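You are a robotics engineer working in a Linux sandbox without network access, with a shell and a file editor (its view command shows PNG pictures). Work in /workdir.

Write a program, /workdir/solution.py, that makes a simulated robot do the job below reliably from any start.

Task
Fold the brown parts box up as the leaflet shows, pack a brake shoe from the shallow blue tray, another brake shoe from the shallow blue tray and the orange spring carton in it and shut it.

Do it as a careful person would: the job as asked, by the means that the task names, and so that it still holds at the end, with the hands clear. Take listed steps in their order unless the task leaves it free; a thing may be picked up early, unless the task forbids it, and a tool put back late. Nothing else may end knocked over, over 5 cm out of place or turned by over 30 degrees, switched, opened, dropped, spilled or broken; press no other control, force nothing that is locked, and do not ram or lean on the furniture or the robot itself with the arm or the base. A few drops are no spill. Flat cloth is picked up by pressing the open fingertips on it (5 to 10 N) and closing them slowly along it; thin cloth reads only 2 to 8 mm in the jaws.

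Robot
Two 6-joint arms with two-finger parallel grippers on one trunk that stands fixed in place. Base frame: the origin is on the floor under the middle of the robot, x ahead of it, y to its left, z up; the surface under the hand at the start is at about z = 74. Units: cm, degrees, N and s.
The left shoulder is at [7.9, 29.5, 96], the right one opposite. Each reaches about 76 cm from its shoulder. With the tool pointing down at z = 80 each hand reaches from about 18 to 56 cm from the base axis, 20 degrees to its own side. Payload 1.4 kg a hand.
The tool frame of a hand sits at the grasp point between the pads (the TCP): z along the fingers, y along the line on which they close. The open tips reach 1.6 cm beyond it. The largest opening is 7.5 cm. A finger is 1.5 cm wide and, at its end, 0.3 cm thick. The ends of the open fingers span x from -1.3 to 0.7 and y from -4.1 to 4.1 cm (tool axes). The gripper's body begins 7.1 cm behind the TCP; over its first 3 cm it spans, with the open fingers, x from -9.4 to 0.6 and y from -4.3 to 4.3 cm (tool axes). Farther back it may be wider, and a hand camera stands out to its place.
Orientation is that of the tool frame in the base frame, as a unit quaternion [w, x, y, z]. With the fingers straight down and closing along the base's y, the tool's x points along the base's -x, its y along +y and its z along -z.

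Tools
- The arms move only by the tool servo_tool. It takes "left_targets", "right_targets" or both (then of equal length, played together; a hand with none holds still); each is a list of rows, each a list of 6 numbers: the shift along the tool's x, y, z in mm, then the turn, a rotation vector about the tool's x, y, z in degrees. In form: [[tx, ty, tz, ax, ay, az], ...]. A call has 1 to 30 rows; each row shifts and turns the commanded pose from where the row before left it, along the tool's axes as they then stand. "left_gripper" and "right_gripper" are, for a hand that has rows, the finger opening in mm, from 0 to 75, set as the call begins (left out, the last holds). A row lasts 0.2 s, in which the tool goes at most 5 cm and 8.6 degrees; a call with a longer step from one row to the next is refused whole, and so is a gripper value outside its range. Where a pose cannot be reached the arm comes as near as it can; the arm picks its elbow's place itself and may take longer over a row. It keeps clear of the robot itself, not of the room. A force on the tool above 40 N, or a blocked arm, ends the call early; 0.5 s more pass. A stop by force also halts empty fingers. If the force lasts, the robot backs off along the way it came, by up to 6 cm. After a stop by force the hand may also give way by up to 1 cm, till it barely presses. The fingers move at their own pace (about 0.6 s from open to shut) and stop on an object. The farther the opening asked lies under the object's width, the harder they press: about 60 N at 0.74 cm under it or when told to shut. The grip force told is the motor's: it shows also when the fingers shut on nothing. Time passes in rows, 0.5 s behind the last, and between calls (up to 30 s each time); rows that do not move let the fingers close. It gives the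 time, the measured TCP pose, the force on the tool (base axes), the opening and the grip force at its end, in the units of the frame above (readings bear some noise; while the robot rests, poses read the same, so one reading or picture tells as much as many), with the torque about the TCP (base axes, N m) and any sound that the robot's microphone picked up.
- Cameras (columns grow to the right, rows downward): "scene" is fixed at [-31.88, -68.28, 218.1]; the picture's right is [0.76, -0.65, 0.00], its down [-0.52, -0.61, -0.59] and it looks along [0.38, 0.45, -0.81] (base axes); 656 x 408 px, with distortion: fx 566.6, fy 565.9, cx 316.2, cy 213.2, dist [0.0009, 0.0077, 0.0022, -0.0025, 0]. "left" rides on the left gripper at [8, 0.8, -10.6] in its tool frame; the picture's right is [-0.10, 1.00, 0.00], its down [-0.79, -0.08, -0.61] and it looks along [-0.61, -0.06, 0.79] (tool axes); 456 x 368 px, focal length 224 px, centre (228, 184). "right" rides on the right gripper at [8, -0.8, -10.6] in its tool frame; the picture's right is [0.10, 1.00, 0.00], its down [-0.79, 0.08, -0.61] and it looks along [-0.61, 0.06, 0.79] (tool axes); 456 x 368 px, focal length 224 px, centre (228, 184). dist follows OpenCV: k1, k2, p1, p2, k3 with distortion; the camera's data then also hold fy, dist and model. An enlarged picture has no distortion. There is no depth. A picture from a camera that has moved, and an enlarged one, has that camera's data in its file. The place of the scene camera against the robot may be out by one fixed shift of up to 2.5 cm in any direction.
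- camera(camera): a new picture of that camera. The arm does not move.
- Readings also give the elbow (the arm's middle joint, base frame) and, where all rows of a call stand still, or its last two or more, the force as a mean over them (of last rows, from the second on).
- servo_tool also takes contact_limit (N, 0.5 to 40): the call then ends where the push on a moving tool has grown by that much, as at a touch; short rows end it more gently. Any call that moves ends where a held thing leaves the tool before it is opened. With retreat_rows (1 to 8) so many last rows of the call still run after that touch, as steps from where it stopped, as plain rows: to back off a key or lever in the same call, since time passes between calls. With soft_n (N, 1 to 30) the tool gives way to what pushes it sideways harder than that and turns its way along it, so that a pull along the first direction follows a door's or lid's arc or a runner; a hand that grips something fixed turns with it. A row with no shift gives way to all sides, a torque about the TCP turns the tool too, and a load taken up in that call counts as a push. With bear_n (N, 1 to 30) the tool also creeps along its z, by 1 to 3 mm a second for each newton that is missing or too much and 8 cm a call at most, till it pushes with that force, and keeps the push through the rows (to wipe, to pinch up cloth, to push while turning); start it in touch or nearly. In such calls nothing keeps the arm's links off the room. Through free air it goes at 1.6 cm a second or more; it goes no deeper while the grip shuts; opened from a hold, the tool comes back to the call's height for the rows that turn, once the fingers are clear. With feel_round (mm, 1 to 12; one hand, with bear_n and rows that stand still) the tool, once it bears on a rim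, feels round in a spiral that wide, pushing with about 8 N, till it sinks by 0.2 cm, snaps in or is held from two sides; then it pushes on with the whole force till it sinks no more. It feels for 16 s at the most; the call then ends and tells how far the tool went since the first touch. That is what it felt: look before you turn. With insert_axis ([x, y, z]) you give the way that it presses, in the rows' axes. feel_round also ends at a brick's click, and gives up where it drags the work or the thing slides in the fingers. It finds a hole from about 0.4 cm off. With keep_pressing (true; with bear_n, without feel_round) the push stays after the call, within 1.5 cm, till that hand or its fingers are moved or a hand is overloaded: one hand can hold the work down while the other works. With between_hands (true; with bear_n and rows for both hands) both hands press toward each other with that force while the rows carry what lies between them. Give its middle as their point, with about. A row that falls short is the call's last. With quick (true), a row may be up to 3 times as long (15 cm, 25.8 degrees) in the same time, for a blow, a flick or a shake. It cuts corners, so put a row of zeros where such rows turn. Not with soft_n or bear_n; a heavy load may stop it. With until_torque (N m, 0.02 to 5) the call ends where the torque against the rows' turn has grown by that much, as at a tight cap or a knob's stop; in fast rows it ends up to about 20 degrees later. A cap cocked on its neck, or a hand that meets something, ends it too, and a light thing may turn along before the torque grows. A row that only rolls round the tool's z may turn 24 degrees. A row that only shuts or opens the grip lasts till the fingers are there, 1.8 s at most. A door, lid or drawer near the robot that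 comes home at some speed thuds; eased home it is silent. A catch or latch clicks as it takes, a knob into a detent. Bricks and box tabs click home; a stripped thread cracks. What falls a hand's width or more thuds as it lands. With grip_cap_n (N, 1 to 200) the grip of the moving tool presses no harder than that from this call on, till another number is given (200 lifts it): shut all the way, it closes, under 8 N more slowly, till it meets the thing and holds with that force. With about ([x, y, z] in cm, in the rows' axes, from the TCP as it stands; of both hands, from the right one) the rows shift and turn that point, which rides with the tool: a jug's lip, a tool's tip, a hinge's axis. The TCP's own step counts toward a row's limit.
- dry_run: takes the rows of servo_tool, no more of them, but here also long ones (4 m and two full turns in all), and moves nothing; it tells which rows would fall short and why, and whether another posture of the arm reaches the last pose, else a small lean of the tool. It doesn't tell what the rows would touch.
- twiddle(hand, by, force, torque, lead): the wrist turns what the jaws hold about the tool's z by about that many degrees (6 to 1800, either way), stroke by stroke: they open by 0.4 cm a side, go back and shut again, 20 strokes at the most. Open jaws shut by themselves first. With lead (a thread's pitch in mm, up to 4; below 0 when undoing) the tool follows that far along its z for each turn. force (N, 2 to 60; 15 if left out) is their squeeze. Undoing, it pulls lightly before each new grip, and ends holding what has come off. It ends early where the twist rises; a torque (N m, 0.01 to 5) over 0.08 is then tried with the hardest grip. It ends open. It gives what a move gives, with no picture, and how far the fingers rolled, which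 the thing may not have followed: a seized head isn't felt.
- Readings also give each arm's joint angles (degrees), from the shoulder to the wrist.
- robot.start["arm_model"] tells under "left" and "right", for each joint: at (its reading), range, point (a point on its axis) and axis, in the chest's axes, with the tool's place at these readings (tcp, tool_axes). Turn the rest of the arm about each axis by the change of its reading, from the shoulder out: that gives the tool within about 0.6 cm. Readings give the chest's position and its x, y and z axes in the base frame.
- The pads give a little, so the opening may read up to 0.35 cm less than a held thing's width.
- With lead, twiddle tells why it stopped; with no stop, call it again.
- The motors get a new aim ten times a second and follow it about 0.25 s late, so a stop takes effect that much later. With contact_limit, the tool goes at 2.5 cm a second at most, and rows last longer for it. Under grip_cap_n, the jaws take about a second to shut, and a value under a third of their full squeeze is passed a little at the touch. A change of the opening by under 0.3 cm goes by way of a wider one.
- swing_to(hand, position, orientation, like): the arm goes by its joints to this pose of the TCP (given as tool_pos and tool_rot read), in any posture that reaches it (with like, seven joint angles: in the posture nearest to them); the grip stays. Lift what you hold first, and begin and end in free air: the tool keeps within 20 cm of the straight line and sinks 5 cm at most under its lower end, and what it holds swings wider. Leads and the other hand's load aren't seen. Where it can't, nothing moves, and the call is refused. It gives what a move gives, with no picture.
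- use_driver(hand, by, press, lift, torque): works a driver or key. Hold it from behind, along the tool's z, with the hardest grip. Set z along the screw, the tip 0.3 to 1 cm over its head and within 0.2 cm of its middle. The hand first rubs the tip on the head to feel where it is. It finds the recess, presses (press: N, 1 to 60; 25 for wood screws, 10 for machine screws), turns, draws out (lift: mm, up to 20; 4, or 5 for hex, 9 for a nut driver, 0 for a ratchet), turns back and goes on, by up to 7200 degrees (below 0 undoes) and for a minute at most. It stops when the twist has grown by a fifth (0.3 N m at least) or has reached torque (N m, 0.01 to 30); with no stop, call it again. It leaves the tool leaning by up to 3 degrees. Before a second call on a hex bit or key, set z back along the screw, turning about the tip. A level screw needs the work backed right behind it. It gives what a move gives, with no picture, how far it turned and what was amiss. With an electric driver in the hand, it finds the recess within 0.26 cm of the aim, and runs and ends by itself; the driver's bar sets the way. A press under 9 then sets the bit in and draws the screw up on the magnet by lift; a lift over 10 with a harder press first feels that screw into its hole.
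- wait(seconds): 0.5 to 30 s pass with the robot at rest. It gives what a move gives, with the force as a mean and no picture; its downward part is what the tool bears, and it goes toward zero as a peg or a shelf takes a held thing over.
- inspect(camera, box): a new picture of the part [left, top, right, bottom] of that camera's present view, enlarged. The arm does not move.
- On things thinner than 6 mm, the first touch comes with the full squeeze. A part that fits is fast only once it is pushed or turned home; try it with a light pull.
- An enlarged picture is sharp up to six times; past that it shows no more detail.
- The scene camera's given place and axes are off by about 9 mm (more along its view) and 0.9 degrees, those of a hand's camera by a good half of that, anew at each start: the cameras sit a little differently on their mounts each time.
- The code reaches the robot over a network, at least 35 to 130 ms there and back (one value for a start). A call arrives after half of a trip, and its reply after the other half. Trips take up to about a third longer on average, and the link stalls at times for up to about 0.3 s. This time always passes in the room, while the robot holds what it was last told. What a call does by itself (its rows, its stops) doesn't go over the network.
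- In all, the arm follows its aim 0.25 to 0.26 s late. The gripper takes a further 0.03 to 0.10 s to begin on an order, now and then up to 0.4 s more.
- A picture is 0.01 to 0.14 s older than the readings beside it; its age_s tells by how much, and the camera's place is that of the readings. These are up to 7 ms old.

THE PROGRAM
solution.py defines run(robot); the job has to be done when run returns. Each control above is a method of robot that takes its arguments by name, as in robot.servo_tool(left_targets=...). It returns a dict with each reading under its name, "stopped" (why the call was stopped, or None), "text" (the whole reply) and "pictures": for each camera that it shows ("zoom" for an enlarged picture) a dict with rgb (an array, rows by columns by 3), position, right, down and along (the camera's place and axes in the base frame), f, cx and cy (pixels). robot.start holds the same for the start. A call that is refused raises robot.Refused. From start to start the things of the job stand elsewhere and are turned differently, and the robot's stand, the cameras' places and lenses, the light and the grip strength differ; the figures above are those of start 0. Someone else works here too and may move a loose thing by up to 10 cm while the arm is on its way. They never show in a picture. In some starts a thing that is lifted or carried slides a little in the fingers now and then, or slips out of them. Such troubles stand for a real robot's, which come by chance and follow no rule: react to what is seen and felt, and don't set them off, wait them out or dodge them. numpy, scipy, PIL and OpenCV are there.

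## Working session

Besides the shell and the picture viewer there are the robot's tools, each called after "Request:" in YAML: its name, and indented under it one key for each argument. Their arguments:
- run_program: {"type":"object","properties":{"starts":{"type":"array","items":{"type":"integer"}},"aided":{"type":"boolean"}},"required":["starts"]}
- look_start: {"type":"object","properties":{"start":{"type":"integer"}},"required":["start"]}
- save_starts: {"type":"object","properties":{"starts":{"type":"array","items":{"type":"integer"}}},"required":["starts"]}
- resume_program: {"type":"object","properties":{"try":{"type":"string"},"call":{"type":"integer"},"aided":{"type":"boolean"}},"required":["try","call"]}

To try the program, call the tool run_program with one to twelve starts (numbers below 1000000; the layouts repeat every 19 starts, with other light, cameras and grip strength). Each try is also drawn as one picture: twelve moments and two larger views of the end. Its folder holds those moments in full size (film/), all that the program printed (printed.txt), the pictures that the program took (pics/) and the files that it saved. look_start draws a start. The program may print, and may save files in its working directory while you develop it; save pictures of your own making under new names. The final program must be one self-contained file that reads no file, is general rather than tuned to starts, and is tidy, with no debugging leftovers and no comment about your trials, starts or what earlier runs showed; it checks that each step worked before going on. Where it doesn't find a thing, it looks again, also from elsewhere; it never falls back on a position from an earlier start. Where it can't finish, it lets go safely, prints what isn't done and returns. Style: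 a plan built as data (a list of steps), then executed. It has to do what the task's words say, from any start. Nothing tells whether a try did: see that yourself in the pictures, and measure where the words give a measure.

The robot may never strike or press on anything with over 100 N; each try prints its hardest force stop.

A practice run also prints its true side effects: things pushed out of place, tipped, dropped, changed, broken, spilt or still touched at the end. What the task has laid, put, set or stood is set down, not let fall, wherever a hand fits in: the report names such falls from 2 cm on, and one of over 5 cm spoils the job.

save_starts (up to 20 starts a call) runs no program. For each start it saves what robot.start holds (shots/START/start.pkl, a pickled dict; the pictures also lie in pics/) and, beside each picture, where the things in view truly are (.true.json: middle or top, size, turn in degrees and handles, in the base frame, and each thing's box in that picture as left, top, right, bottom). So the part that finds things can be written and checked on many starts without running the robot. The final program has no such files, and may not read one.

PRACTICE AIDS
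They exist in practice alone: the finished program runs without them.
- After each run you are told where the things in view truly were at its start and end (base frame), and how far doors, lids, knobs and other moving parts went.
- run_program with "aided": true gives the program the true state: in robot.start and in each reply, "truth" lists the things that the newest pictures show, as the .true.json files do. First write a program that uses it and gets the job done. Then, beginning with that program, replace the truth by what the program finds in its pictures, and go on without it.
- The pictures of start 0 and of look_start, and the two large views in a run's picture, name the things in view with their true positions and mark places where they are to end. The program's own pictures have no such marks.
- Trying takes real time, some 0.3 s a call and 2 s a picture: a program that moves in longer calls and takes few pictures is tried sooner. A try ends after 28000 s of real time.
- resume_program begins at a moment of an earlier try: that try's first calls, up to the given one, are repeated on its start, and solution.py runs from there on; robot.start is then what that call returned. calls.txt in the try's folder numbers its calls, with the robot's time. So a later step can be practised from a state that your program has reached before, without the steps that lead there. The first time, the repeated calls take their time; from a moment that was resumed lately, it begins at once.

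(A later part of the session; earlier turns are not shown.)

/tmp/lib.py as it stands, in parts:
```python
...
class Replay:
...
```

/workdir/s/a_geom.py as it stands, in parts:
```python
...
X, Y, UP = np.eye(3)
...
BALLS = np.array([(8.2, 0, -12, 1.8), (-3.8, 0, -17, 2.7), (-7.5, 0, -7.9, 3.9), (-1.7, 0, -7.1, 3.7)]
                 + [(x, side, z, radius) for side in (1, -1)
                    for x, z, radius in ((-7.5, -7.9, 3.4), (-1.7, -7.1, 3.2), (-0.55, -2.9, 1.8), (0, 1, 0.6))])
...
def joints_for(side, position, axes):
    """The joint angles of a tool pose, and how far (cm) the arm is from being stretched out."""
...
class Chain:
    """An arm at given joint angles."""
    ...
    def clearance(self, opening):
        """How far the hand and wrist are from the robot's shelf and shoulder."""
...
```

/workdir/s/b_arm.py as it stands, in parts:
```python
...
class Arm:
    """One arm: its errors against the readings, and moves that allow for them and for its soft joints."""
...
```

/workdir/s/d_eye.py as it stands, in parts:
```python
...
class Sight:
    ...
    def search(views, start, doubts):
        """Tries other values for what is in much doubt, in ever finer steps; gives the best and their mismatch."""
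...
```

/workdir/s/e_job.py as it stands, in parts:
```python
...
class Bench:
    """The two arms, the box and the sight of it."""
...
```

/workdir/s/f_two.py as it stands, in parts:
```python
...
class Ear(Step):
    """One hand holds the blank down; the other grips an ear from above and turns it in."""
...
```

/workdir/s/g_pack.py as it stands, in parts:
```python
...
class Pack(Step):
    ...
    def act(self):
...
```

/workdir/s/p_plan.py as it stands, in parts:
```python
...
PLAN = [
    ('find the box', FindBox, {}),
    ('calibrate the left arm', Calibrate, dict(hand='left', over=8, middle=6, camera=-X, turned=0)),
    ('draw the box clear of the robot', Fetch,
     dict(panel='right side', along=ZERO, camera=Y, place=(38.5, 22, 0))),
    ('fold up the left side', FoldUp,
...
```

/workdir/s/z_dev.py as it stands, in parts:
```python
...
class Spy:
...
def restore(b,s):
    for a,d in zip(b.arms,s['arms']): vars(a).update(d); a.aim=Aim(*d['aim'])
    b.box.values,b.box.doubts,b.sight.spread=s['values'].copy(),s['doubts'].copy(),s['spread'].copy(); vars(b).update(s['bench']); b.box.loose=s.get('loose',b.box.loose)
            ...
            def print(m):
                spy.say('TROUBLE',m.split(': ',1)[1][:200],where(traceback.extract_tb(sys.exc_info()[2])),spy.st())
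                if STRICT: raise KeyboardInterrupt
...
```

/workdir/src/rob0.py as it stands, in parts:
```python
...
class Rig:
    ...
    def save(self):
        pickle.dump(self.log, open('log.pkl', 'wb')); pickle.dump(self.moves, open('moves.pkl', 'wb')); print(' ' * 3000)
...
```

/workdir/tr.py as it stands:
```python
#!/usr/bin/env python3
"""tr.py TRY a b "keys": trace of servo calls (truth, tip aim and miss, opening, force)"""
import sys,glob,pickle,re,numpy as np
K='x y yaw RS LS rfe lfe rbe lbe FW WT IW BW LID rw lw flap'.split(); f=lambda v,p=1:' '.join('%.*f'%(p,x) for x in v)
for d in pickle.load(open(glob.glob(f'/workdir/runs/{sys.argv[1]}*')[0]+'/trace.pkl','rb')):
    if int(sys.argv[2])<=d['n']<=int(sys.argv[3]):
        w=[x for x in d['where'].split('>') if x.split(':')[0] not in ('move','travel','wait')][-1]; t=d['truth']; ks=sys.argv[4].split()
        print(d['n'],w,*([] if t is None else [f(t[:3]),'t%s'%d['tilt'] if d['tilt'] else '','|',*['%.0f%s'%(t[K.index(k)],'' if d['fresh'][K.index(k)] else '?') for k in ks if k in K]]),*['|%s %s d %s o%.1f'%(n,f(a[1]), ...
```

```bash
cd /workdir; for s in 49 42 53; do echo == $s; grep " X \|TROUBLE\|Error\|END" runs/092_start$s/log.txt | cut -c1-150; done
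```

```text
== 49
[89] X -2.3 14 16 18 2.5 open 4.21 4.14 4.1 g 13.1 ang 0.6 14.6
[101] X -3.8 14 16 18 2.5 open 4.25 4.19 4.17 g 12.5 ang -0.1 15.6
[113] X -1 14 16 18 2.5 open 4.15 4.08 2.44 g 13.3 ang 0.7 2.3
[125] X -2.3 17 16 21 2.5 open 4.15 4.09 2.35 g 14.5 ang 0.3 1.1
[137] X -2.3 17 18 21 5 open 4.21 4.16 4.13 g 15.1 ang 0.0 13.8
[149] X -2.3 14 16 21 5 open 4.13 2.33 2.26 g 0.2 ang 2.7 2.7
[154] TROUBLE the box does not look as it should hover:986>hover:817>look:811 [18.8 43.7  0. ] t0 RS?=58 lw?=3
[155] END [18.8 43.7  0. ] t0 RS?=58 lw?=3 t=258/256
== 42
[68] TROUBLE the left arm was halted: stopped in row 2 (left hand): the force on the tool passed its limit at 40 N (the readings are from after the st
[69] END [ 33.6  17.5 -12.9] t6 RS=52 t=115/122
== 53
[92] X -2.3 14 16 18 2.5 open 4.1 4.05 2.43 g 9.4 ang 0.1 0.8
[104] X -3.8 14 16 18 2.5 open 4.12 4.0 4.01 g 9.6 ang 0.1 14.9
[116] X -1 14 16 18 2.5 open 4.23 4.18 2.52 g 13.0 ang 0.2 0.7
[128] X -2.3 17 16 21 2.5 open 4.11 3.97 3.96 g 14.2 ang 0.3 14.1
[140] X -2.3 17 18 21 5 open 4.16 4.13 4.06 g 13.5 ang 0.3 14.2
[152] X -2.3 14 16 21 5 open 4.13 4.09 4.08 g 13.3 ang 0.6 14.5
[164] X -2.3 20 18 24 2.5 open 4.17 4.1 4.04 g 16.6 ang 0.1 13.7
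[176] X -3.8 17 16 21 2.5 open 4.13 3.98 3.96 g 13.4 ang 0.1 15.3
[191] X -2.3 14 16 18 0 open 4.22 4.13 4.11 g 12.7 ang 0.4 14.4
[203] X -2.3 12 16 18 2.5 open 4.23 4.18 4.17 g 13.5 ang 0.8 14.4
[215] X -2.3 14 16 18 2.5 open 4.14 4.12 2.41 g 13.8 ang 0.1 1.4
[228] END [36.6 21.4 -2.6] t0 RS=57 t=387/437
```

```bash
cd /workdir && grep -v " X " runs/092_start49/log.txt | tail -12 | cut -c1-150; ./tr.py 092_start49 138 152 "lw F" | cut -c1-150; tail -8 runs/092_start42/log.txt | cut -c1-330;  ./tr.py 092_start42 60 68 "RS F r" | cut -c1-150
```

```text
[78] STEP 3 lw t=130/134
[82]   look [37.4 20.  -0.6] e[ 0.3 -0.3 -0.6] q1.00,0.97,302
[94]   look [37.7 19.9 -0.8] e[ 0.3 -0.4 -0.3] q1.00,0.97,300
[106]   look [37.9 19.9 -1.6] e[ 0.3 -0.3 -0.1] q1.00,0.98,301
[118]   look [37.6 20.2 -0.1] e[ 0.3 -0.3 -0.1] q1.00,0.98,305
[130]   look [37.5 20.3  0.7] e[ 0.3 -0.4 -0.2] q1.00,0.97,300
[142]   look [37.2 20.6  2.9] e[ 0.3 -0.4 -0.5] q1.00,0.96,299
[150]    HEARD thud, thud
[154]   LOOK FAILED [37.2 20.6  2.9] e[ 18.4 -23.1   2.9] q0.15,0.02,6
[154]   LOOK FAILED [37.2 20.6  2.9] e[ 18.4 -23.1   2.9] q0.34,0.09,13
[154] TROUBLE the box does not look as it should hover:986>hover:817>look:811 [18.8 43.7  0. ] t0 RS?=58 lw?=3
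[155] END [18.8 43.7  0. ] t0 RS?=58 lw?=3 t=258/256
[27]   look [ 34.9  16.5 -11.4] e[-1.   0.1  0.1] q1.00,0.97,141
[28] STEP 2 fetch t=49/48
[32]   look [ 35.1  16.4 -11. ] e[-0.8 -0.   0.5] q1.00,0.97,340
[44]   look [ 34.9  16.5 -11. ] e[-0.8 -0.   0.9] RS=22 q1.00,0.97,329
[56]   look [ 34.4  16.7 -11.6] e[-0.8 -0.   0.8] RS=38 q1.00,0.97,319
[65]    STOP stopped in row 2 (left hand): the force on the tool passed its limit at 40 N (the readings are from  act:1081>act:1070>stroke:1003>move:271
[68] TROUBLE the left arm was halted: stopped in row 2 (left hand): the force on the tool passed its limit at 40 N (the readings are from after the stop); the commanded pose is now the measured one act:1081>act:1070>stroke:1003>move:276 [ 33.6  17.5 -12.9] t6 RS=52
[69] END [ 33.6  17.5 -12.9] t6 RS=52 t=115/122
60 stroke:998 35.1 16.8 -12.6  | 41 |L 11.7 -0.0 0.1 d -0.4 -0.0 0.0 o3.9 F -0 0 4 r -0 1 0
61 stroke:999 35.1 16.8 -12.6  | 41 |L 9.8 0.0 0.2 d -0.4 -0.0 -0.1 o3.9 F -0 0 13 r 0 1 0
62 stroke:1000 34.8 17.0 -12.6  | 59 |L 9.8 0.0 0.2 d -1.4 0.1 0.4 o2.3 F 4 -2 -0 r 1 3 0
63 stroke:1000 34.8 17.0 -12.6  | 60 |L 9.8 0.0 0.2 d -1.4 0.1 -0.0 o2.1 F -1 -1 15 r 1 3 0
64 stroke:1003 34.8 17.0 -12.6 t2 | 71 |L 9.8 0.0 0.2 d -0.5 0.1 0.8 o2.1 F -3 2 1 r 9 42 0
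65 stroke:1003 34.6 17.1 -12.6  | 72 |L 9.8 0.0 0.2 d -0.7 0.0 0.2 o2.1 F 1 -0 1 r 9 43 -0
66 loosen:339 34.5 17.1 -12.9  | 60 |L 9.8 0.0 0.2 d -0.3 0.0 0.3 o3.1 F 0 0 1 r 9 42 -0
67 recover:349 33.7 17.4 -12.6 t6 | 52 |L 9.8 0.0 0.2 d -1.2 0.2 2.8 o3.0 F 3 -1 -1 r 10 43 0
68 resync:330 33.6 17.5 -12.9 t6 | 52Traceback (most recent call last):
  File "/workdir/./tr.py", line 7, in <module>
    w=[x for x in d['where'].split('>') if x.split(':')[0] not in ('move','travel','wait')][-1]; t=d['truth']; ks=sys.argv[4].split()
      ~~~~~~~~~~~~~~~~~~~~~~~~~~~~~~~~~~~~~~~~~~~~~~~~~~~~~~~~~~~~~~~~~~~~~~~~~~~~~~~~~~~~~^^^^
IndexError: list index out of range
```

```bash
cd /workdir && python3 -c "
from PIL import Image
im=Image.open('runs/092_start49/film.png'); print(im.size); im.resize((1200,int(im.size[1]*1200/im.size[0]))).save('/tmp/m.png')"
```

```text
(1280, 1000)
```

View /tmp/m.png

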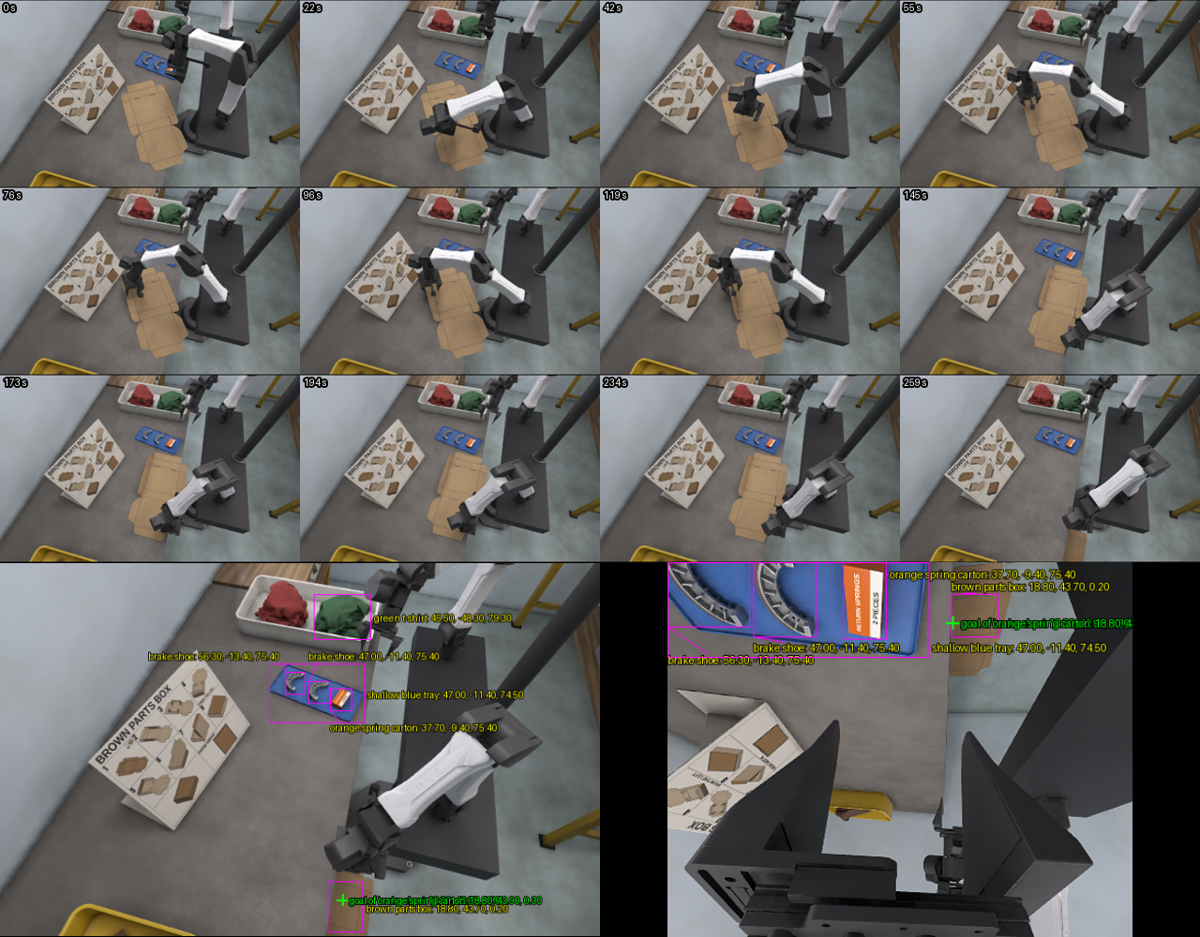

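```bash
cd /workdir && sed -i "s/if x.split(':')\[0\] not in ('move','travel','wait')\]\[-1\]/if x.split(':')[0] not in ('move','travel','wait')]; w=(['?']+w)[-1]/" tr.py; cat > /tmp/a.py <<'E'
exec(open('/workdir/lib.py').read())
from scipy.optimize import least_squares
G=pickle.load(open('runs/092_start53/guard.pkl','rb'))+[(a,c,R,1,t) for a,c,R,t in pickle.load(open(glob.glob('runs/088*/guard.pkl')[0],'rb'))]
D=[];n=0
for a,c,R,g,t in G:
    m=re.search(r"row 2: the arm would meet the robot's body; short by ([\d.]+) cm",t)
    if m and 'row 1' not in t: D.append((Chain(1,joints_for(1,c+X*float(m.group(1)),R)[0]),g))
    elif g>1 and n<4: n+=1; print(g,t[:150])
def rep():
    for g in (1,3.5,7.5): print(g,sum(x==g for _,x in D),np.percentile([c.clearance(x) for c,x in D if x==g],(0,5,25,50,75,95,100)))
rep()
def setb(p):
    global BALLS
    p=p.reshape(-1,3); BALLS=np.array([(x,0,z,r) for x,z,r in p[:3]]+[(x,s,z,r) for s in (1,-1) for x,z,r in p[3:]])
p0=np.array([(8.2,-12,1.8),(-3.8,-17,2.7),(-7.5,-7.9,3.9),(-7.5,-7.9,3.4),(-1.7,-7.1,3.2),(-.55,-2.9,1.8),(0,1,.6)]).ravel()
def f(p): setb(p); return np.append([c.clearance(x) for c,x in D],.1*(p-p0))
r=least_squares(f,p0,loss='soft_l1',f_scale=.3,max_nfev=25); setb(r.x); print(r.x.reshape(-1,3)); rep()
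E
python3 /tmp/a.py
```

```text
1 255 [-1.28 -0.43 -0.23 -0.03  0.12  0.38  0.7 ]
3.5 70 [-1.19 -1.02 -0.73 -0.41 -0.15  0.27  0.55]
7.5 70 [-2.09 -1.26 -0.56 -0.28 -0.06  0.3   0.53]
[[  7.85 -12.07   2.  ]
 [ -3.86 -17.08   2.72]
 [ -7.5   -8.04   3.97]
 [-11.25  -2.46   0.05]
 [ -1.53  -6.2    2.81]
 [ -0.49  -2.8    1.61]
 [  0.1    1.36   0.33]]
1 255 [-1.28 -0.33 -0.13 -0.    0.17  0.54  1.21]
3.5 70 [-0.83 -0.58 -0.29  0.02  0.14  0.47  0.68]
7.5 70 [-1.43 -0.51 -0.18 -0.06  0.13  0.45  0.9 ]
```

```bash
cd /workdir && cat > /tmp/a.py <<'E'
exec(open('/workdir/lib.py').read())
G=pickle.load(open('runs/092_start53/guard.pkl','rb'))+[(a,c,R,1,t) for a,c,R,t in pickle.load(open(glob.glob('runs/088*/guard.pkl')[0],'rb'))]
def each(c,g):
    global BALLS
    B=BALLS; o=[]
    for b in B: BALLS=b[None]; o.append(c.clearance(g))
    BALLS=B; o=np.array(o); return np.append(o[:4],np.minimum(o[4:8],o[8:])).round(1)
for a,c,R,g,t in G:
    m=re.search(r"row 2: the arm would meet the robot's body; short by ([\d.]+) cm",t)
    if m and 'row 1' not in t and R[2,2]<-.96 and R[0,0]>-.1:
        p=c+X*float(m.group(1)); q=joints_for(1,p,R)[0]; print(g,p.round(1),R[:,0].round(2),R[:2,2].round(2),q[2].round(),each(Chain(1,q),g))
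for t,row,s in (('091_start53',21,1.3),('091_start56',20,1.),('091_start38',23,0),('091_start49',23,0)):
    b=Bench(Replay()); restore(b,pickle.loads(pickle.load(open(f'runs/{t}/states.pkl','rb'))[8][1])); c0=Chain.clearance; Chain.clearance=lambda s,g:9
    def play(_,poses,grip=None,cap=0):
        Chain.clearance=c0; p,R=poses[row-1]; p=p+s*UP; q=joints_for(1,p,R)[0]; print(t,p,q[2].round(),each(Chain(1,q),7.5),each(Chain(1,q),3.5)[4:]); raise KeyError
    Arm.play=play
    try: Ear(b,**PLAN[8][2]).act()
    except KeyError: pass
E
python3 /tmp/a.py
```

```text
7.5 [22.5 36.  75.8] [ 0.16 -0.99  0.  ] [-0.22 -0.04] 143.0 [ 8.1  8.5  2.4  3.3 -0.8  0.2  1.   4.3]
7.5 [21.2 20.  84. ] [-0.01 -0.99  0.14] [-0.06 -0.13] 152.0 [ 8.9  7.5  3.3  3.4  2.1  2.3 -0.2  0. ]
7.5 [23.6 13.5 78.3] [-0.01  1.   -0.05] [ 0.14 -0.04] 140.0 [ 4.8  8.   2.   2.2 -1.3 -1.   0.9  4.1]
7.5 [23.2 10.6 77.1] [-0.06  1.    0.  ] [0.07 0.  ] 130.0 [ 4.4  7.4  2.4  2.4 -0.8 -0.9  0.8  4.6]
7.5 [22.7 18.9 78.9] [-0.04 -1.   -0.06] [-0.    0.06] 152.0 [ 5.6  8.9  2.6  2.4 -0.4 -0.9  0.4  2.6]
7.5 [22.7 22.1 76.8] [0.04 1.   0.  ] [-0.08  0.  ] 146.0 [ 6.1  8.1  2.4  2.8 -0.9 -0.5  0.7  4. ]
7.5 [21.8 11.6 82.5] [ 0.32  0.93 -0.17] [-0.22 -0.1 ] 128.0 [10.8 13.2  3.4  3.6  3.1  2.2  0.3  0.8]
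7.5 [22.3 23.7 78.2] [-0.04  1.    0.  ] [-0.09 -0.  ] 147.0 [ 6.   9.3  2.7  2.6 -0.4 -0.6  0.4  2.6]
7.5 [24.3 18.5 80.1] [0.41 0.91 0.  ] [-0.16  0.07] 134.0 [12.6 11.5  2.3  4.4  0.4  1.9  2.6  3.5]
7.5 [24.  17.3 75.8] [0.1 1.  0. ] [ 0.08 -0.01] 145.0 [ 5.6  6.3  2.   2.8 -1.3 -0.4  1.9  6.2]
7.5 [23.5 23.2 78. ] [0.29 0.96 0.  ] [-0.25  0.08] 138.0 [11.  10.6  2.7  4.4 -0.1  1.4  2.1  3.2]
7.5 [21.4 18.1 85.5] [0.11 0.99 0.  ] [ 0.25 -0.02] 147.0 [ 5.   9.9  3.9  3.6  3.2  2.6 -0.   0.7]
3.5 [19.5 11.  76.9] [0.04 1.   0.  ] [-0.25  0.01] 126.0 [ 4.9  7.7  0.6  0.8 -0.6 -0.4 -0.   3.3]
3.5 [22.  26.2 79.7] [ 0.08 -0.99  0.14] [ 0.09 -0.14] 163.0 [ 4.4  4.4  0.2  0.9 -1.1 -0.4  1.4  3.3]
3.5 [24.1 34.6 80.1] [0.21 0.98 0.07] [0.25 0.01] 168.0 [ 2.1  2.1  0.3  1.7 -0.9  0.5  2.1  2.1]
3.5 [20.3 22.2 81.3] [-0.08 -1.    0.01] [-0.02 -0.01] 157.0 [6.6 6.  1.7 1.  1.  0.3 0.1 1.2]
3.5 [20.7 33.9 77.8] [-0.07  0.99 -0.13] [-0.   -0.13] 161.0 [ 2.8  5.3  0.7  0.4 -0.5 -0.9  0.4  3.4]
3.5 [20.7 27.4 75.8] [ 0.01 -1.    0.  ] [-0.04 -0.  ] 162.0 [ 3.2  4.8  0.2  0.5 -1.  -0.8  0.9  4.8]
3.5 [23.3 28.6 78.4] [ 0.36 -0.93  0.  ] [-0.09 -0.03] 154.0 [ 8.1  8.   0.7  2.9 -0.3  1.8  3.2  4.9]
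3.5 [24.8 31.6 78.1] [0.42 0.91 0.  ] [ 0.08 -0.04] 161.0 [ 5.2  5.2  0.5  3.1 -0.6  2.   4.2  5.2]
3.5 [20.5 14.6 78.1] [0.14 0.99 0.  ] [-0.22  0.03] 131.0 [ 6.9  8.8  0.6  1.4 -0.6  0.2  0.8  2.6]
3.5 [21.4 38.1 76.9] [-0.1  1.   0. ] [0.1  0.01] 165.0 [ 3.4  3.5  0.7  0.4 -0.5 -0.8  1.   3.5]
3.5 [22.4 25.9 80.9] [ 0.33  0.93 -0.18] [ 0.06 -0.21] 160.0 [5.3 5.1 1.2 1.6 0.8 0.5 1.8 3.4]
1 [19.1 25.4 76. ] [ 0.04 -1.    0.  ] [-0.23 -0.01] 156.0 [ 4.   6.5 -0.1  0.2 -0.1  0.2  1.   4.7]
1 [21.1 33.6 78.1] [-0.04 -1.    0.  ] [ 0.05 -0.  ] 159.0 [3.9 6.2 0.4 0.4 0.4 0.4 1.9 4.4]
1 [23.4 33.5 79.4] [ 0.34 -0.94  0.05] [ 0.09 -0.02] 159.0 [ 6.3  6.3 -0.2  1.8 -0.2  1.8  3.9  5.9]
1 [20.4 19.  77.3] [-0.08  1.    0.  ] [0.04 0.  ] 150.0 [ 2.7  6.6  0.1 -0.2  0.1 -0.2  1.3  4.5]
1 [23.5 19.5 77.8] [0.11 0.99 0.  ] [ 0.25 -0.03] 156.0 [4.2 6.2 0.1 1.1 0.1 1.1 3.7 6.8]
1 [21.2 24.2 81.8] [0.1  0.99 0.06] [0.2  0.04] 158.0 [5.  5.8 0.2 0.5 0.4 0.6 1.5 3.6]
1 [20.5 30.7 77. ] [ 0.05 -1.    0.  ] [-0.02 -0.  ] 161.0 [ 3.8  5.2 -0.4  0.1 -0.4  0.1  1.5  4.7]
1 [18.5 33.2 77.3] [-0.1  1.   0. ] [-0.21 -0.02] 156.0 [ 3.   6.8  0.2 -0.3  0.2 -0.3  0.1  3.4]
1 [21.9 17.8 75.8] [0.12 0.99 0.  ] [ 0.05 -0.01] 148.0 [ 4.2  5.4 -0.   0.9 -0.   0.9  2.9  6.6]
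1 [20.6 35.1 77.4] [-0.05  1.    0.  ] [0.04 0.  ] 164.0 [3.  3.8 0.1 0.  0.1 0.  1.5 3.8]
1 [18.5 35.  78.3] [-0.06 -1.    0.  ] [-0.2   0.01] 151.0 [ 3.9  8.1 -0.1 -0.4 -0.  -0.4  0.1  2.4]
1 [18.9 12.8 82. ] [-0.05  0.96  0.27] [-0.04  0.27] 122.0 [ 8.6  9.4 -0.5 -0.  -0.4  0.2 -0.1  1. ]
1 [20.1 10.4 76.1] [0.11 0.99 0.  ] [-0.19  0.02] 126.0 [5.1 6.8 0.2 0.8 0.2 0.8 1.8 5. ]
1 [18.6 26.9 83.1] [-0.04  0.98  0.2 ] [0.01 0.2 ] 152.0 [ 3.6  6.9  0.3  0.8  0.6  1.1 -0.4  0.7]
1 [24.9 17.6 78.5] [0.33 0.94 0.01] [ 0.21 -0.06] 152.0 [7.8 7.3 0.2 2.4 0.2 2.5 5.1 7.8]
1 [21.  28.7 76.3] [-0.06  1.    0.  ] [0.1  0.01] 165.0 [ 1.8  3.5  0.  -0.   0.1 -0.   1.9  3.5]
1 [22.  42.8 76.1] [-0.03 -1.    0.  ] [ 0.17 -0.01] 149.0 [2.  5.8 4.5 0.7 4.8 0.8 2.7 6.6]
1 [18.9 21.1 77.8] [-0.1  1.   0. ] [-0.15 -0.01] 148.0 [ 3.4  7.7  0.2 -0.3  0.2 -0.3  0.4  3. ]
1 [21.2 24.1 80.8] [ 0.2  -0.98  0.09] [-0.  -0.1] 160.0 [ 5.5  4.9 -0.1  1.   0.1  1.   2.1  3.4]
1 [22.5 42.3 78.3] [-0.06 -1.    0.  ] [ 0.24 -0.01] 151.0 [3.1 7.2 4.2 0.6 4.5 0.6 2.8 5.7]
1 [23.3 13.9 76.3] [0.14 0.99 0.  ] [ 0.19 -0.03] 144.0 [4.2 5.2 0.1 1.3 0.1 1.3 3.8 7.4]
1 [20.1 29.8 77.6] [0.1  0.99 0.  ] [-0.21  0.02] 153.0 [5.9 8.1 0.3 0.9 0.3 1.  1.6 3.8]
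1 [19.8 37.5 76.7] [0.04 1.   0.  ] [-0.16  0.01] 157.0 [4.8 6.9 0.1 0.4 0.1 0.4 1.2 4.4]
1 [22.1 11.7 76.1] [-0.08  1.    0.  ] [0.27 0.02] 140.0 [ 0.7  4.2 -0.  -0.1 -0.  -0.1  2.6  6.7]
1 [19.5 32.6 76.5] [-0.05 -1.    0.  ] [-0.18  0.01] 154.0 [3.4 6.9 0.6 0.4 0.6 0.4 1.1 4.5]
1 [21.  32.2 76.8] [0.13 0.99 0.  ] [-0.1   0.01] 158.0 [5.4 6.5 0.2 1.  0.2 1.  2.2 5.1]
1 [22.7 12.4 76.5] [-0.02  1.    0.  ] [0.27 0.  ] 142.0 [ 1.7  4.7 -0.   0.3  0.   0.3  3.   6.9]
1 [19.1 37.4 82.9] [ 0.14 -0.98  0.17] [-0.07 -0.18] 144.0 [ 6.4 10.3  1.3  1.1  1.7  1.3  0.2  1.2]
1 [22.4 40.  76.9] [-0.01  1.    0.  ] [0.22 0.  ] 169.0 [2.  2.  0.1 0.4 0.1 0.4 2.  2. ]
1 [20.2 25.4 75.6] [-0.03  1.    0.  ] [-0.05 -0.  ] 157.0 [2.5 5.6 0.2 0.2 0.2 0.2 1.7 5.6]
1 [19.5 23.1 78.1] [-0.04 -1.    0.  ] [-0.15  0.01] 156.0 [4.3 6.8 0.3 0.2 0.4 0.2 0.9 3.1]
1 [21.9 22.9 75.8] [-0.03 -1.    0.  ] [ 0.16 -0.  ] 169.0 [1.9 1.9 0.3 0.4 0.3 0.4 1.9 1.9]
1 [18.4 19.3 77.5] [-0.05  1.    0.  ] [-0.24 -0.01] 143.0 [ 3.6  7.6 -0.  -0.3 -0.  -0.3  0.   3. ]
1 [20.9 32.8 76.9] [-0.02  1.    0.  ] [0.03 0.  ] 164.0 [3.  3.9 0.1 0.2 0.1 0.2 1.8 3.9]
1 [21.6 30.5 79.7] [ 0.17  0.98 -0.06] [ 0.1  -0.08] 164.0 [ 3.6  3.6 -0.3  0.3 -0.2  0.3  2.1  3.6]
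1 [18.6 22.1 78.6] [-0.08 -1.    0.  ] [-0.16  0.01] 157.0 [ 4.   6.6 -0.1 -0.5 -0.  -0.5  0.1  2.2]
1 [22.8 27.2 77.3] [-0. -1.  0.] [ 0.27 -0.  ] 172.0 [0.3 0.3 0.1 0.3 0.1 0.3 0.3 0.3]
1 [18.5 14.6 80.4] [ 0.04  0.99 -0.13] [-0.13 -0.13] 142.0 [ 4.8  9.9  0.4 -0.4  0.7 -0.3 -0.2  0.8]
1 [22.2 36.8 75.7] [-0.05  1.    0.  ] [0.24 0.01] 173.0 [0.2 0.2 0.1 0.2 0.1 0.2 0.2 0.2]
1 [19.6 22.9 75.9] [-0.07  1.    0.  ] [-0.06 -0.  ] 154.0 [ 1.9  5.7 -0.  -0.3 -0.  -0.3  1.1  5.2]
1 [20.5 37.  78.9] [0.12 0.98 0.15] [-0.16  0.17] 156.0 [7.3 7.1 0.2 1.  0.2 1.  1.8 3.2]
091_start53 [24.34 34.52 80.05] 148.0 [10.4 10.2  2.4  3.9  0.   1.   2.2  3.5] [1.5 2.8 4.1 5.4]
091_start56 [24.28 34.23 81.4 ] 150.0 [9.8 9.2 2.4 3.8 0.4 1.2 1.9 3.4] [1.6 2.8 3.8 5.3]
091_start38 [26.15 35.21 78.12] 151.0 [ 9.5  9.2  3.1  4.8 -0.   1.7  3.6  6.1] [1.9 3.6 5.6 7.8]
091_start49 [25.76 34.86 78.  ] 153.0 [ 8.9  8.9  2.1  4.4 -0.9  1.4  3.4  5.9] [1.  3.2 5.2 7.5]
```

```bash
cd /workdir && wc s/*.py && cat s/e_job.py
```

```text
  155   921  6595 s/a_geom.py
  198  1117  9526 s/b_arm.py
  159   893  7569 s/c_box.py
  275  1898 15915 s/d_eye.py
  327  1723 14852 s/e_job.py
  308  1604 14465 s/f_two.py
  208  1288 10807 s/g_pack.py
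   63   339  3030 s/p_plan.py
   95   494  7249 s/z_dev.py
 1788 10277 90008 total


# ---------------------------------------------------------------- the workplace

class Bench:
    """The two arms, the box and the sight of it."""

    def __init__(self, robot):
        self.robot, self.box = robot, Box()
        self.arms = self.left, self.right = Arm(robot, 'left'), Arm(robot, 'right')
        self.left.other, self.right.other = self.right, self.left
        self.sight = Sight(self.box, self.arms)
        self.found_x = None
        self.packed = []  # the footprints of the parts in the box

    def look(self, *arms, drift=1.0):
        """Brings the belief about the box up to date; gives how far it had moved."""
        before = self.box.values[:3].copy()
        views = [View(arm) for arm in arms or self.arms]
        folded = np.abs(self.box.values[3:]) > 8
        for doubts in (drift * np.array([0.6, 0.6, 2, *(0.3 + 1.2 * folded)]), [6, 6, 15, *(1 + 9 * folded)]):
            if self.sight.fit(views, np.maximum(self.box.doubts, doubts) * self.box.loose):
                return np.linalg.norm((self.box.values[:3] - before) / (1, 1, 4))
        raise Trouble('the box does not look as it should')

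    def hover(self, arm, aim_now, grip=None):
        """Goes to a place over the box and looks, till the box has stayed where it was."""
        for _ in range(4):
            arm.travel(aim_now(), grip=grip)
            if self.look() < 1.5:
                return
        raise Trouble('the box does not lie still')

    def watch(self):
        """Takes the right hand out of the way, to where its camera sees the whole box."""
        tip = np.array([31, -13, TABLE + 20])
        toward = unit((self.box.place(ZERO) - tip) * (1, 1, 0) + 15 * Y)
        self.right.travel(Aim(tip, axes_from(toward * sin(24) - UP * cos(24), -toward)), height=14, grip=7.5)

    def allowed(self, place):
        """The place, but not much nearer to the table's edge than the box was found."""
        return max(place[0], self.found_x - 8), place[1], place[2]

    def hold(self, arm, spot, z, push, x=-UP, grip=0.0):
        """Presses the blank onto the table with the fingertips."""
        down = self.box.aim((*spot, CARD), z, x)
        arm.travel(down.shifted(0.6 * UP), grip=grip)
        arm.pinning = True
        arm.move(down.pushing(-3 * UP), down.pushing(-push * UP), pace=0.12)

    @staticmethod
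    def lift_off(arm, by):
        arm.pinning = False
        if arm.aim.force.any():
            arm.move(arm.aim.pushing(ZERO), arm.aim.shifted(by))

    def let_go(self):
        for arm in self.arms:
            if arm.in_step and arm.aim.force.any():
                with contextlib.suppress(Trouble):
                    arm.move(arm.aim.shifted(ZERO))
            arm.loosen()
            arm.recover()

    def survey(self):
        """Takes both hands up and looks for the box, from one place after another."""
        self.watch()
        for shift in ((0, 8), (0, 20), (5, 0), (0, 32)):
            x, y = np.clip(self.box.values[:2] + shift, (29, 10), (41, 50))
            self.left.travel(Aim(np.array([x, y, TABLE + 18]), axes_from(-UP, -X)), height=self.box.height() + 4, grip=7.5)
            with contextlib.suppress(Trouble):
                return self.look()
        raise Trouble('the box is not to be made out')


class Step:
    """A part of the job, which `act` does and `done` checks; `at` is where the box has to lie for it."""
    at = None

    def __init__(self, bench, **settings):
        self.bench, self.box, self.left, self.right = bench, bench.box, bench.left, bench.right
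        self.finished = False
        vars(self).update(settings)

    def done(self):
        return self.finished

    def misplaced(self):
        return self.at and np.any(np.abs(self.box.values[:3] - self.bench.allowed(self.at)) > (2.2, 2.5, 7))

    def prepare(self):
        if self.misplaced():
            for arm in self.bench.arms:
                self.bench.lift_off(arm, 4 * UP)
            self.bench.watch()
            Fetch(self.bench, panel='right side', along=ZERO, camera=Y, place=self.at).act()

    def wait(self, seconds):
        self.bench.robot.wait(seconds=seconds)


class FindBox(Step):
    LOOKOUTS = [(30, 16), (30, 34), (36, 24), (30, 50), (32, 2)]

    def act(self):
        self.right.travel(Aim(np.array([30, -24, TABLE + 20]), axes_from(-UP, -X)), grip=7.5)
        views = []
        for x, y in self.LOOKOUTS:
            self.left.travel(Aim(np.array([x, y, TABLE + 23]), axes_from(-UP, -X)), grip=7.5)
            views.append(View(self.left))
            if len(views) > 1 and self.match(views):
                self.bench.found_x, self.finished = self.box['x'], True
                return

    def match(self, views):
        """Tries the blank at every turn on the card that lies within reach."""
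        card = np.vstack([view.on_level(np.argwhere(cv2.erode(view.card, np.ones((25, 25))) > 0)[:, ::-1], TABLE)
                          for view in views])
        card = card[np.linalg.norm(card - arm_base(1), axis=1) < 70]
        if len(card) < 500:
            return False
        doubts, guesses = np.array([6, 6, 15] + [0] * (len(STATE) - 3)), []
        for yaw in range(-180, 180, 15):
            middle = np.median(card, axis=0) - rot(UP, yaw) @ (0, 7, 0)
            guesses.append(np.array([*middle[:2], yaw, *self.box.values[3:]]))
        guesses.sort(key=lambda values: sum(view.mismatch(Shape(values)) for view in views))
        self.box.values = min((Sight.search(views, guess, doubts) for guess in guesses[:6]), key=lambda fit: fit[1])[0]
        return self.bench.sight.fit(views, doubts)


class Calibrate(Step):
    """Learns how an arm and its camera differ from their readings, from views of the box in many postures."""
    POSTURES = [(0, 0, 0, 18), (0, 0, 25, 10), (0, 30, 5, 14), (-45, 0, -15, 16), (-85, 0, 0, 12), (-85, 35, 0, 14),
                (-85, -35, 0, 14), (0, -30, 5, 14), (0, 0, -15, 20), (45, 0, 20, 16), (80, 0, 0, 12), (80, 35, 0, 14),
                (80, -35, 0, 14)]

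    def act(self):
        arm = getattr(self.bench, self.hand)
        if arm is self.right:
            self.left.travel(self.box.aim((-2, 24, 16), -UP, -X), grip=7.5)
        over = self.box.place((0, self.over, 5)) + 3 * self.camera
        self.over += 1.5
        arm.travel(Aim(np.maximum(over, (29, -np.inf, 0)), axes_from(-UP, self.camera)), grip=7)
        self.bench.sight.fingertips(arm)
        seen = 0
        for turn, sway, nod, height in self.POSTURES:
            axes = rot(UP, turn * arm.side + self.turned) @ axes_from(-UP, -X) @ rot(X, sway) @ rot(Y, -nod)
            sight = axes @ (-0.3, 0, 1)
            camera = self.box.place((0, self.middle, 0)) + sight * (height + 12) / sight[2]
            aims = [Aim(camera + shift * X + back * arm.side * Y, axes, np.array([8, 0, -10.7]))
                    for back in (0, 5, 10, 15) for shift in (0, 4, -4, 8, 12)]
            aim = next((aim for aim in aims if arm.room(aim, grip=7.5) > 5 and self.clear(aim)), None)
            if aim:
                arm.travel(aim, grip=7.5)
                try:
                    self.bench.look(arm, drift=0)
                    seen += 1
                except Trouble:
                    continue
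        self.finished = seen >= 6
        self.bench.watch()
        if self.finished and arm is self.right:
            self.bench.sight.settle()

    def clear(self, aim):
        """Whether the hand stays over the part of the table where the blank was found."""
        x, _, z = (aim.about(ZERO) + np.vstack([HAND, TIP]) @ aim.axes.T).T
        return x.max() < max(self.bench.found_x + 14, 46) and z.min() > TABLE + 8


# ---------------------------------------------------------------- folding with one hand

GRIPPABLE = 38  # the least angle at which shutting the jaws sets a panel upright


class Crease(Step):
    """Work of the left hand on a panel that is hinged to a part lying flat on the table."""
    lean = ZERO

    def __init__(self, bench, **settings):
        super().__init__(bench, **settings)
        panel = PANELS[self.panel]
        self.out = np.array([*panel.out, 0.0])
        self.depth = float(np.max((np.array(panel.outline) - panel.crease) @ panel.out))
        self.spot = np.array([*panel.crease, 0.0]) + self.along
        self.outer = np.sign(axes_from(-UP, self.camera)[:, 1] @ self.out)
        self.held_at = 0.0

    def aim(self, out, up, tilt=0, finger=0, down=0, inward=0):
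        """The tips `out` from the crease, pointing outward by `tilt`; `finger` moves the point toward the outer one."""
        return self.box.aim(self.spot + self.out * out + UP * up, self.out * sin(tilt) - UP * cos(tilt) + self.lean,
                            self.camera, TIP + Y * self.outer * finger, -down * UP - inward * self.out)

    def tips(self):
        offset = self.box.local(self.left.present(self.left.aim).point) - self.spot
        return offset @ self.out, offset[2]

    def hover(self):
        self.bench.hover(self.left, lambda: self.aim(1, 9), grip=6.5)

    def stroke(self):
        """Pins the crease with one fingertip, clamps the panel's edge with the other and rolls the edge up."""
        arm, aim, angle = self.left, self.aim, max(self.box[self.panel], 0)
        span, start, top = self.depth * cos(angle), -2.3, 50
        squeeze, push, inward = (14, 16, 2.5) if angle < 10 else (11, 13, 0)
        while top > 25 and arm.room(*[aim(out, up, top, -span / 2, 10) for out, up in ((0.1, 0.25), (-1, -3))], grip=span) < 2:
            top -= 1
        arm.move(aim(span / 2, 1.2 + self.depth * sin(angle), start), grip=span + 1.6)
        arm.move(aim(span / 2, 0.7, start), pace=1)
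        arm.move(aim(span / 2, 0.12, start, down=3), pace=0.12, rest=1)
        arm.move(grip=span - 0.1)
        arm.move(aim(0.1, 0.25, start, -arm.opening / 2, push, inward), pace=1)
        arm.move(grip=span - 2, cap=squeeze, rest=1)
        inner = -arm.opening / 2
        self.box.expect(self.panel, angle + 15, 12)
        arm.move(*[aim(0.1, 0.25, tilt, inner, min(push + 2, 7.5 / sin(tilt)), inward * max(0, 1 - tilt / 30))
                   for tilt in np.linspace(2, top, 5)], pace=0.9)
        arm.move(aim(0.1, 0.25, top - 24, inner, 13), pace=1.4)
        arm.move(aim(0.1, 0.25, top - 24, inner, 2), aim(span / 2 - 1.5, self.depth + 1, top - 34), grip=span + 1)

    def grip(self):
        """Shuts the jaws on a panel that stands off the table, which sets it upright between them."""
        arm, angle = self.left, self.box[self.panel]
        height = np.interp(angle, (36, 48, 62), (0.8, 1.1, 1.7))
        edge, inner = self.depth * cos(angle), height * cos(angle)
        arm.move(self.aim((edge + inner) / 2, self.depth + 1.2), grip=abs(edge - inner) + 2.4)
        arm.move(self.aim((edge + inner) / 2, height * sin(angle) + 0.2), pace=1.5)
        self.box.expect(self.panel, max(angle, 50), 10)
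        if angle < 48:
            arm.move(grip=0, cap=26, rest=4)
        if angle >= 48 or arm.opening < 1.2:
            arm.move(grip=0, rest=1)
        if arm.opening > 1.2:
            raise Trouble(f'the jaws did not shut on the {self.panel}')
        self.held_at = self.tips()[1] - CARD / 2

    def carry(self, place):
        """Draws the box over the table by the gripped panel."""
        for key, value, doubt in zip(POSE, self.bench.allowed(place), (1.5, 1.5, 5)):
            self.box.expect(key, value, doubt)
        self.left.move(self.aim(0, self.held_at + 0.25), pace=1.5)

    def roll(self, peak, moment, seconds):
        """Turns the gripped panel about its crease to `peak` and back; the box slides to where the wrist allows that."""
        def turned(tilt, down, twist, slide):
            aim = self.aim(slide - self.held_at * sin(tilt), CARD / 2 + self.held_at * cos(tilt), tilt, down=down)
            return aim._replace(twist=self.box.way(np.cross(self.out, UP)) * twist)

        top, slide = peak - 90, 0
        for _ in range(2 * self.slide):
            if self.left.solve(turned(top + 6, 5, moment, slide))[1] < 1:
                slide += 0.5 * (self.left.clearance(*[turned(top * share, 5, moment, slide + 0.5) for share in (0.6, 1)]) > 0.7)
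        while top > 20 and self.left.solve(turned(top, 9 * moment, moment, slide))[1] < 1:
            top -= 1
        self.box.expect(self.panel, max(self.box[self.panel], SET * (top + 90)), 12)
        self.box.doubt(POSE, 1.5)
        for name, panel in PANELS.items():
            if panel.parent == self.panel:
                self.box.expect(name, min(self.box[name], -0.33 * top), 8)
            elif panel.parent == PANELS[self.panel].parent and panel.out[0] == -self.out[0] and self.box[name] > 8:
                self.box.doubt([name], 10)
        self.left.move(*[turned(top * share, 2 + (9 * moment - 2) * share ** 2, moment * (0.25 + 0.75 * share),
                                slide * min(1, 1.8 * share)) for share in np.linspace(0, 1, 10)[1:]], pace=1.4, rest=1)
        self.wait(seconds)
        self.left.move(*[turned(top * share, 2 + 2 * share, 0.4 * share, slide * min(1, 1.8 * share))
                         for share in np.linspace(1, 0, 9)[1:]], pace=1.5)

    def release(self):
        self.left.move(self.aim(0, self.held_at + 0.5), self.aim(0, 8), grip=3, pace=1.5)


class Crack(Crease):
    """Breaks a crease in, so that its panel stands off the table."""
    least = GRIPPABLE

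    def done(self):
        return self.box[self.panel] >= self.least

    def act(self):
        self.hover()
        for _ in range(5):
            if self.box[self.panel] < self.least:
                self.stroke()
                self.hover()


class Fetch(Crack):
    """Draws the box by a panel to a `place`, if its left side lies too near the robot."""

    def done(self):
        return self.finished or self.box.place((*PANELS['left side'].crease, 0))[0] > 28.5

    def act(self):
        super().act()
        if super().done():
            self.grip()
            self.carry(self.place)
            self.release()
            self.hover()
            self.finished = True


class FoldUp(Crease):
    """Folds a panel so far over that it springs back to upright."""
    peak = 154

    def done(self):
        return self.box[self.panel] >= 86

    def act(self):
        self.hover()
        for _ in range(10):
            if self.done():
                return
            if self.box[self.panel] < GRIPPABLE:
                self.stroke()
            else:
                self.grip()
                self.carry(self.place)
                if 1.2 < self.held_at < 2.3:
                    self.roll(self.peak, self.moment, 8)
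                    self.peak = min(self.peak + 3, 162)
                else:
                    self.roll(118, 0.4, 0.5)
                self.carry(self.leave)
                self.release()
            self.hover()
```

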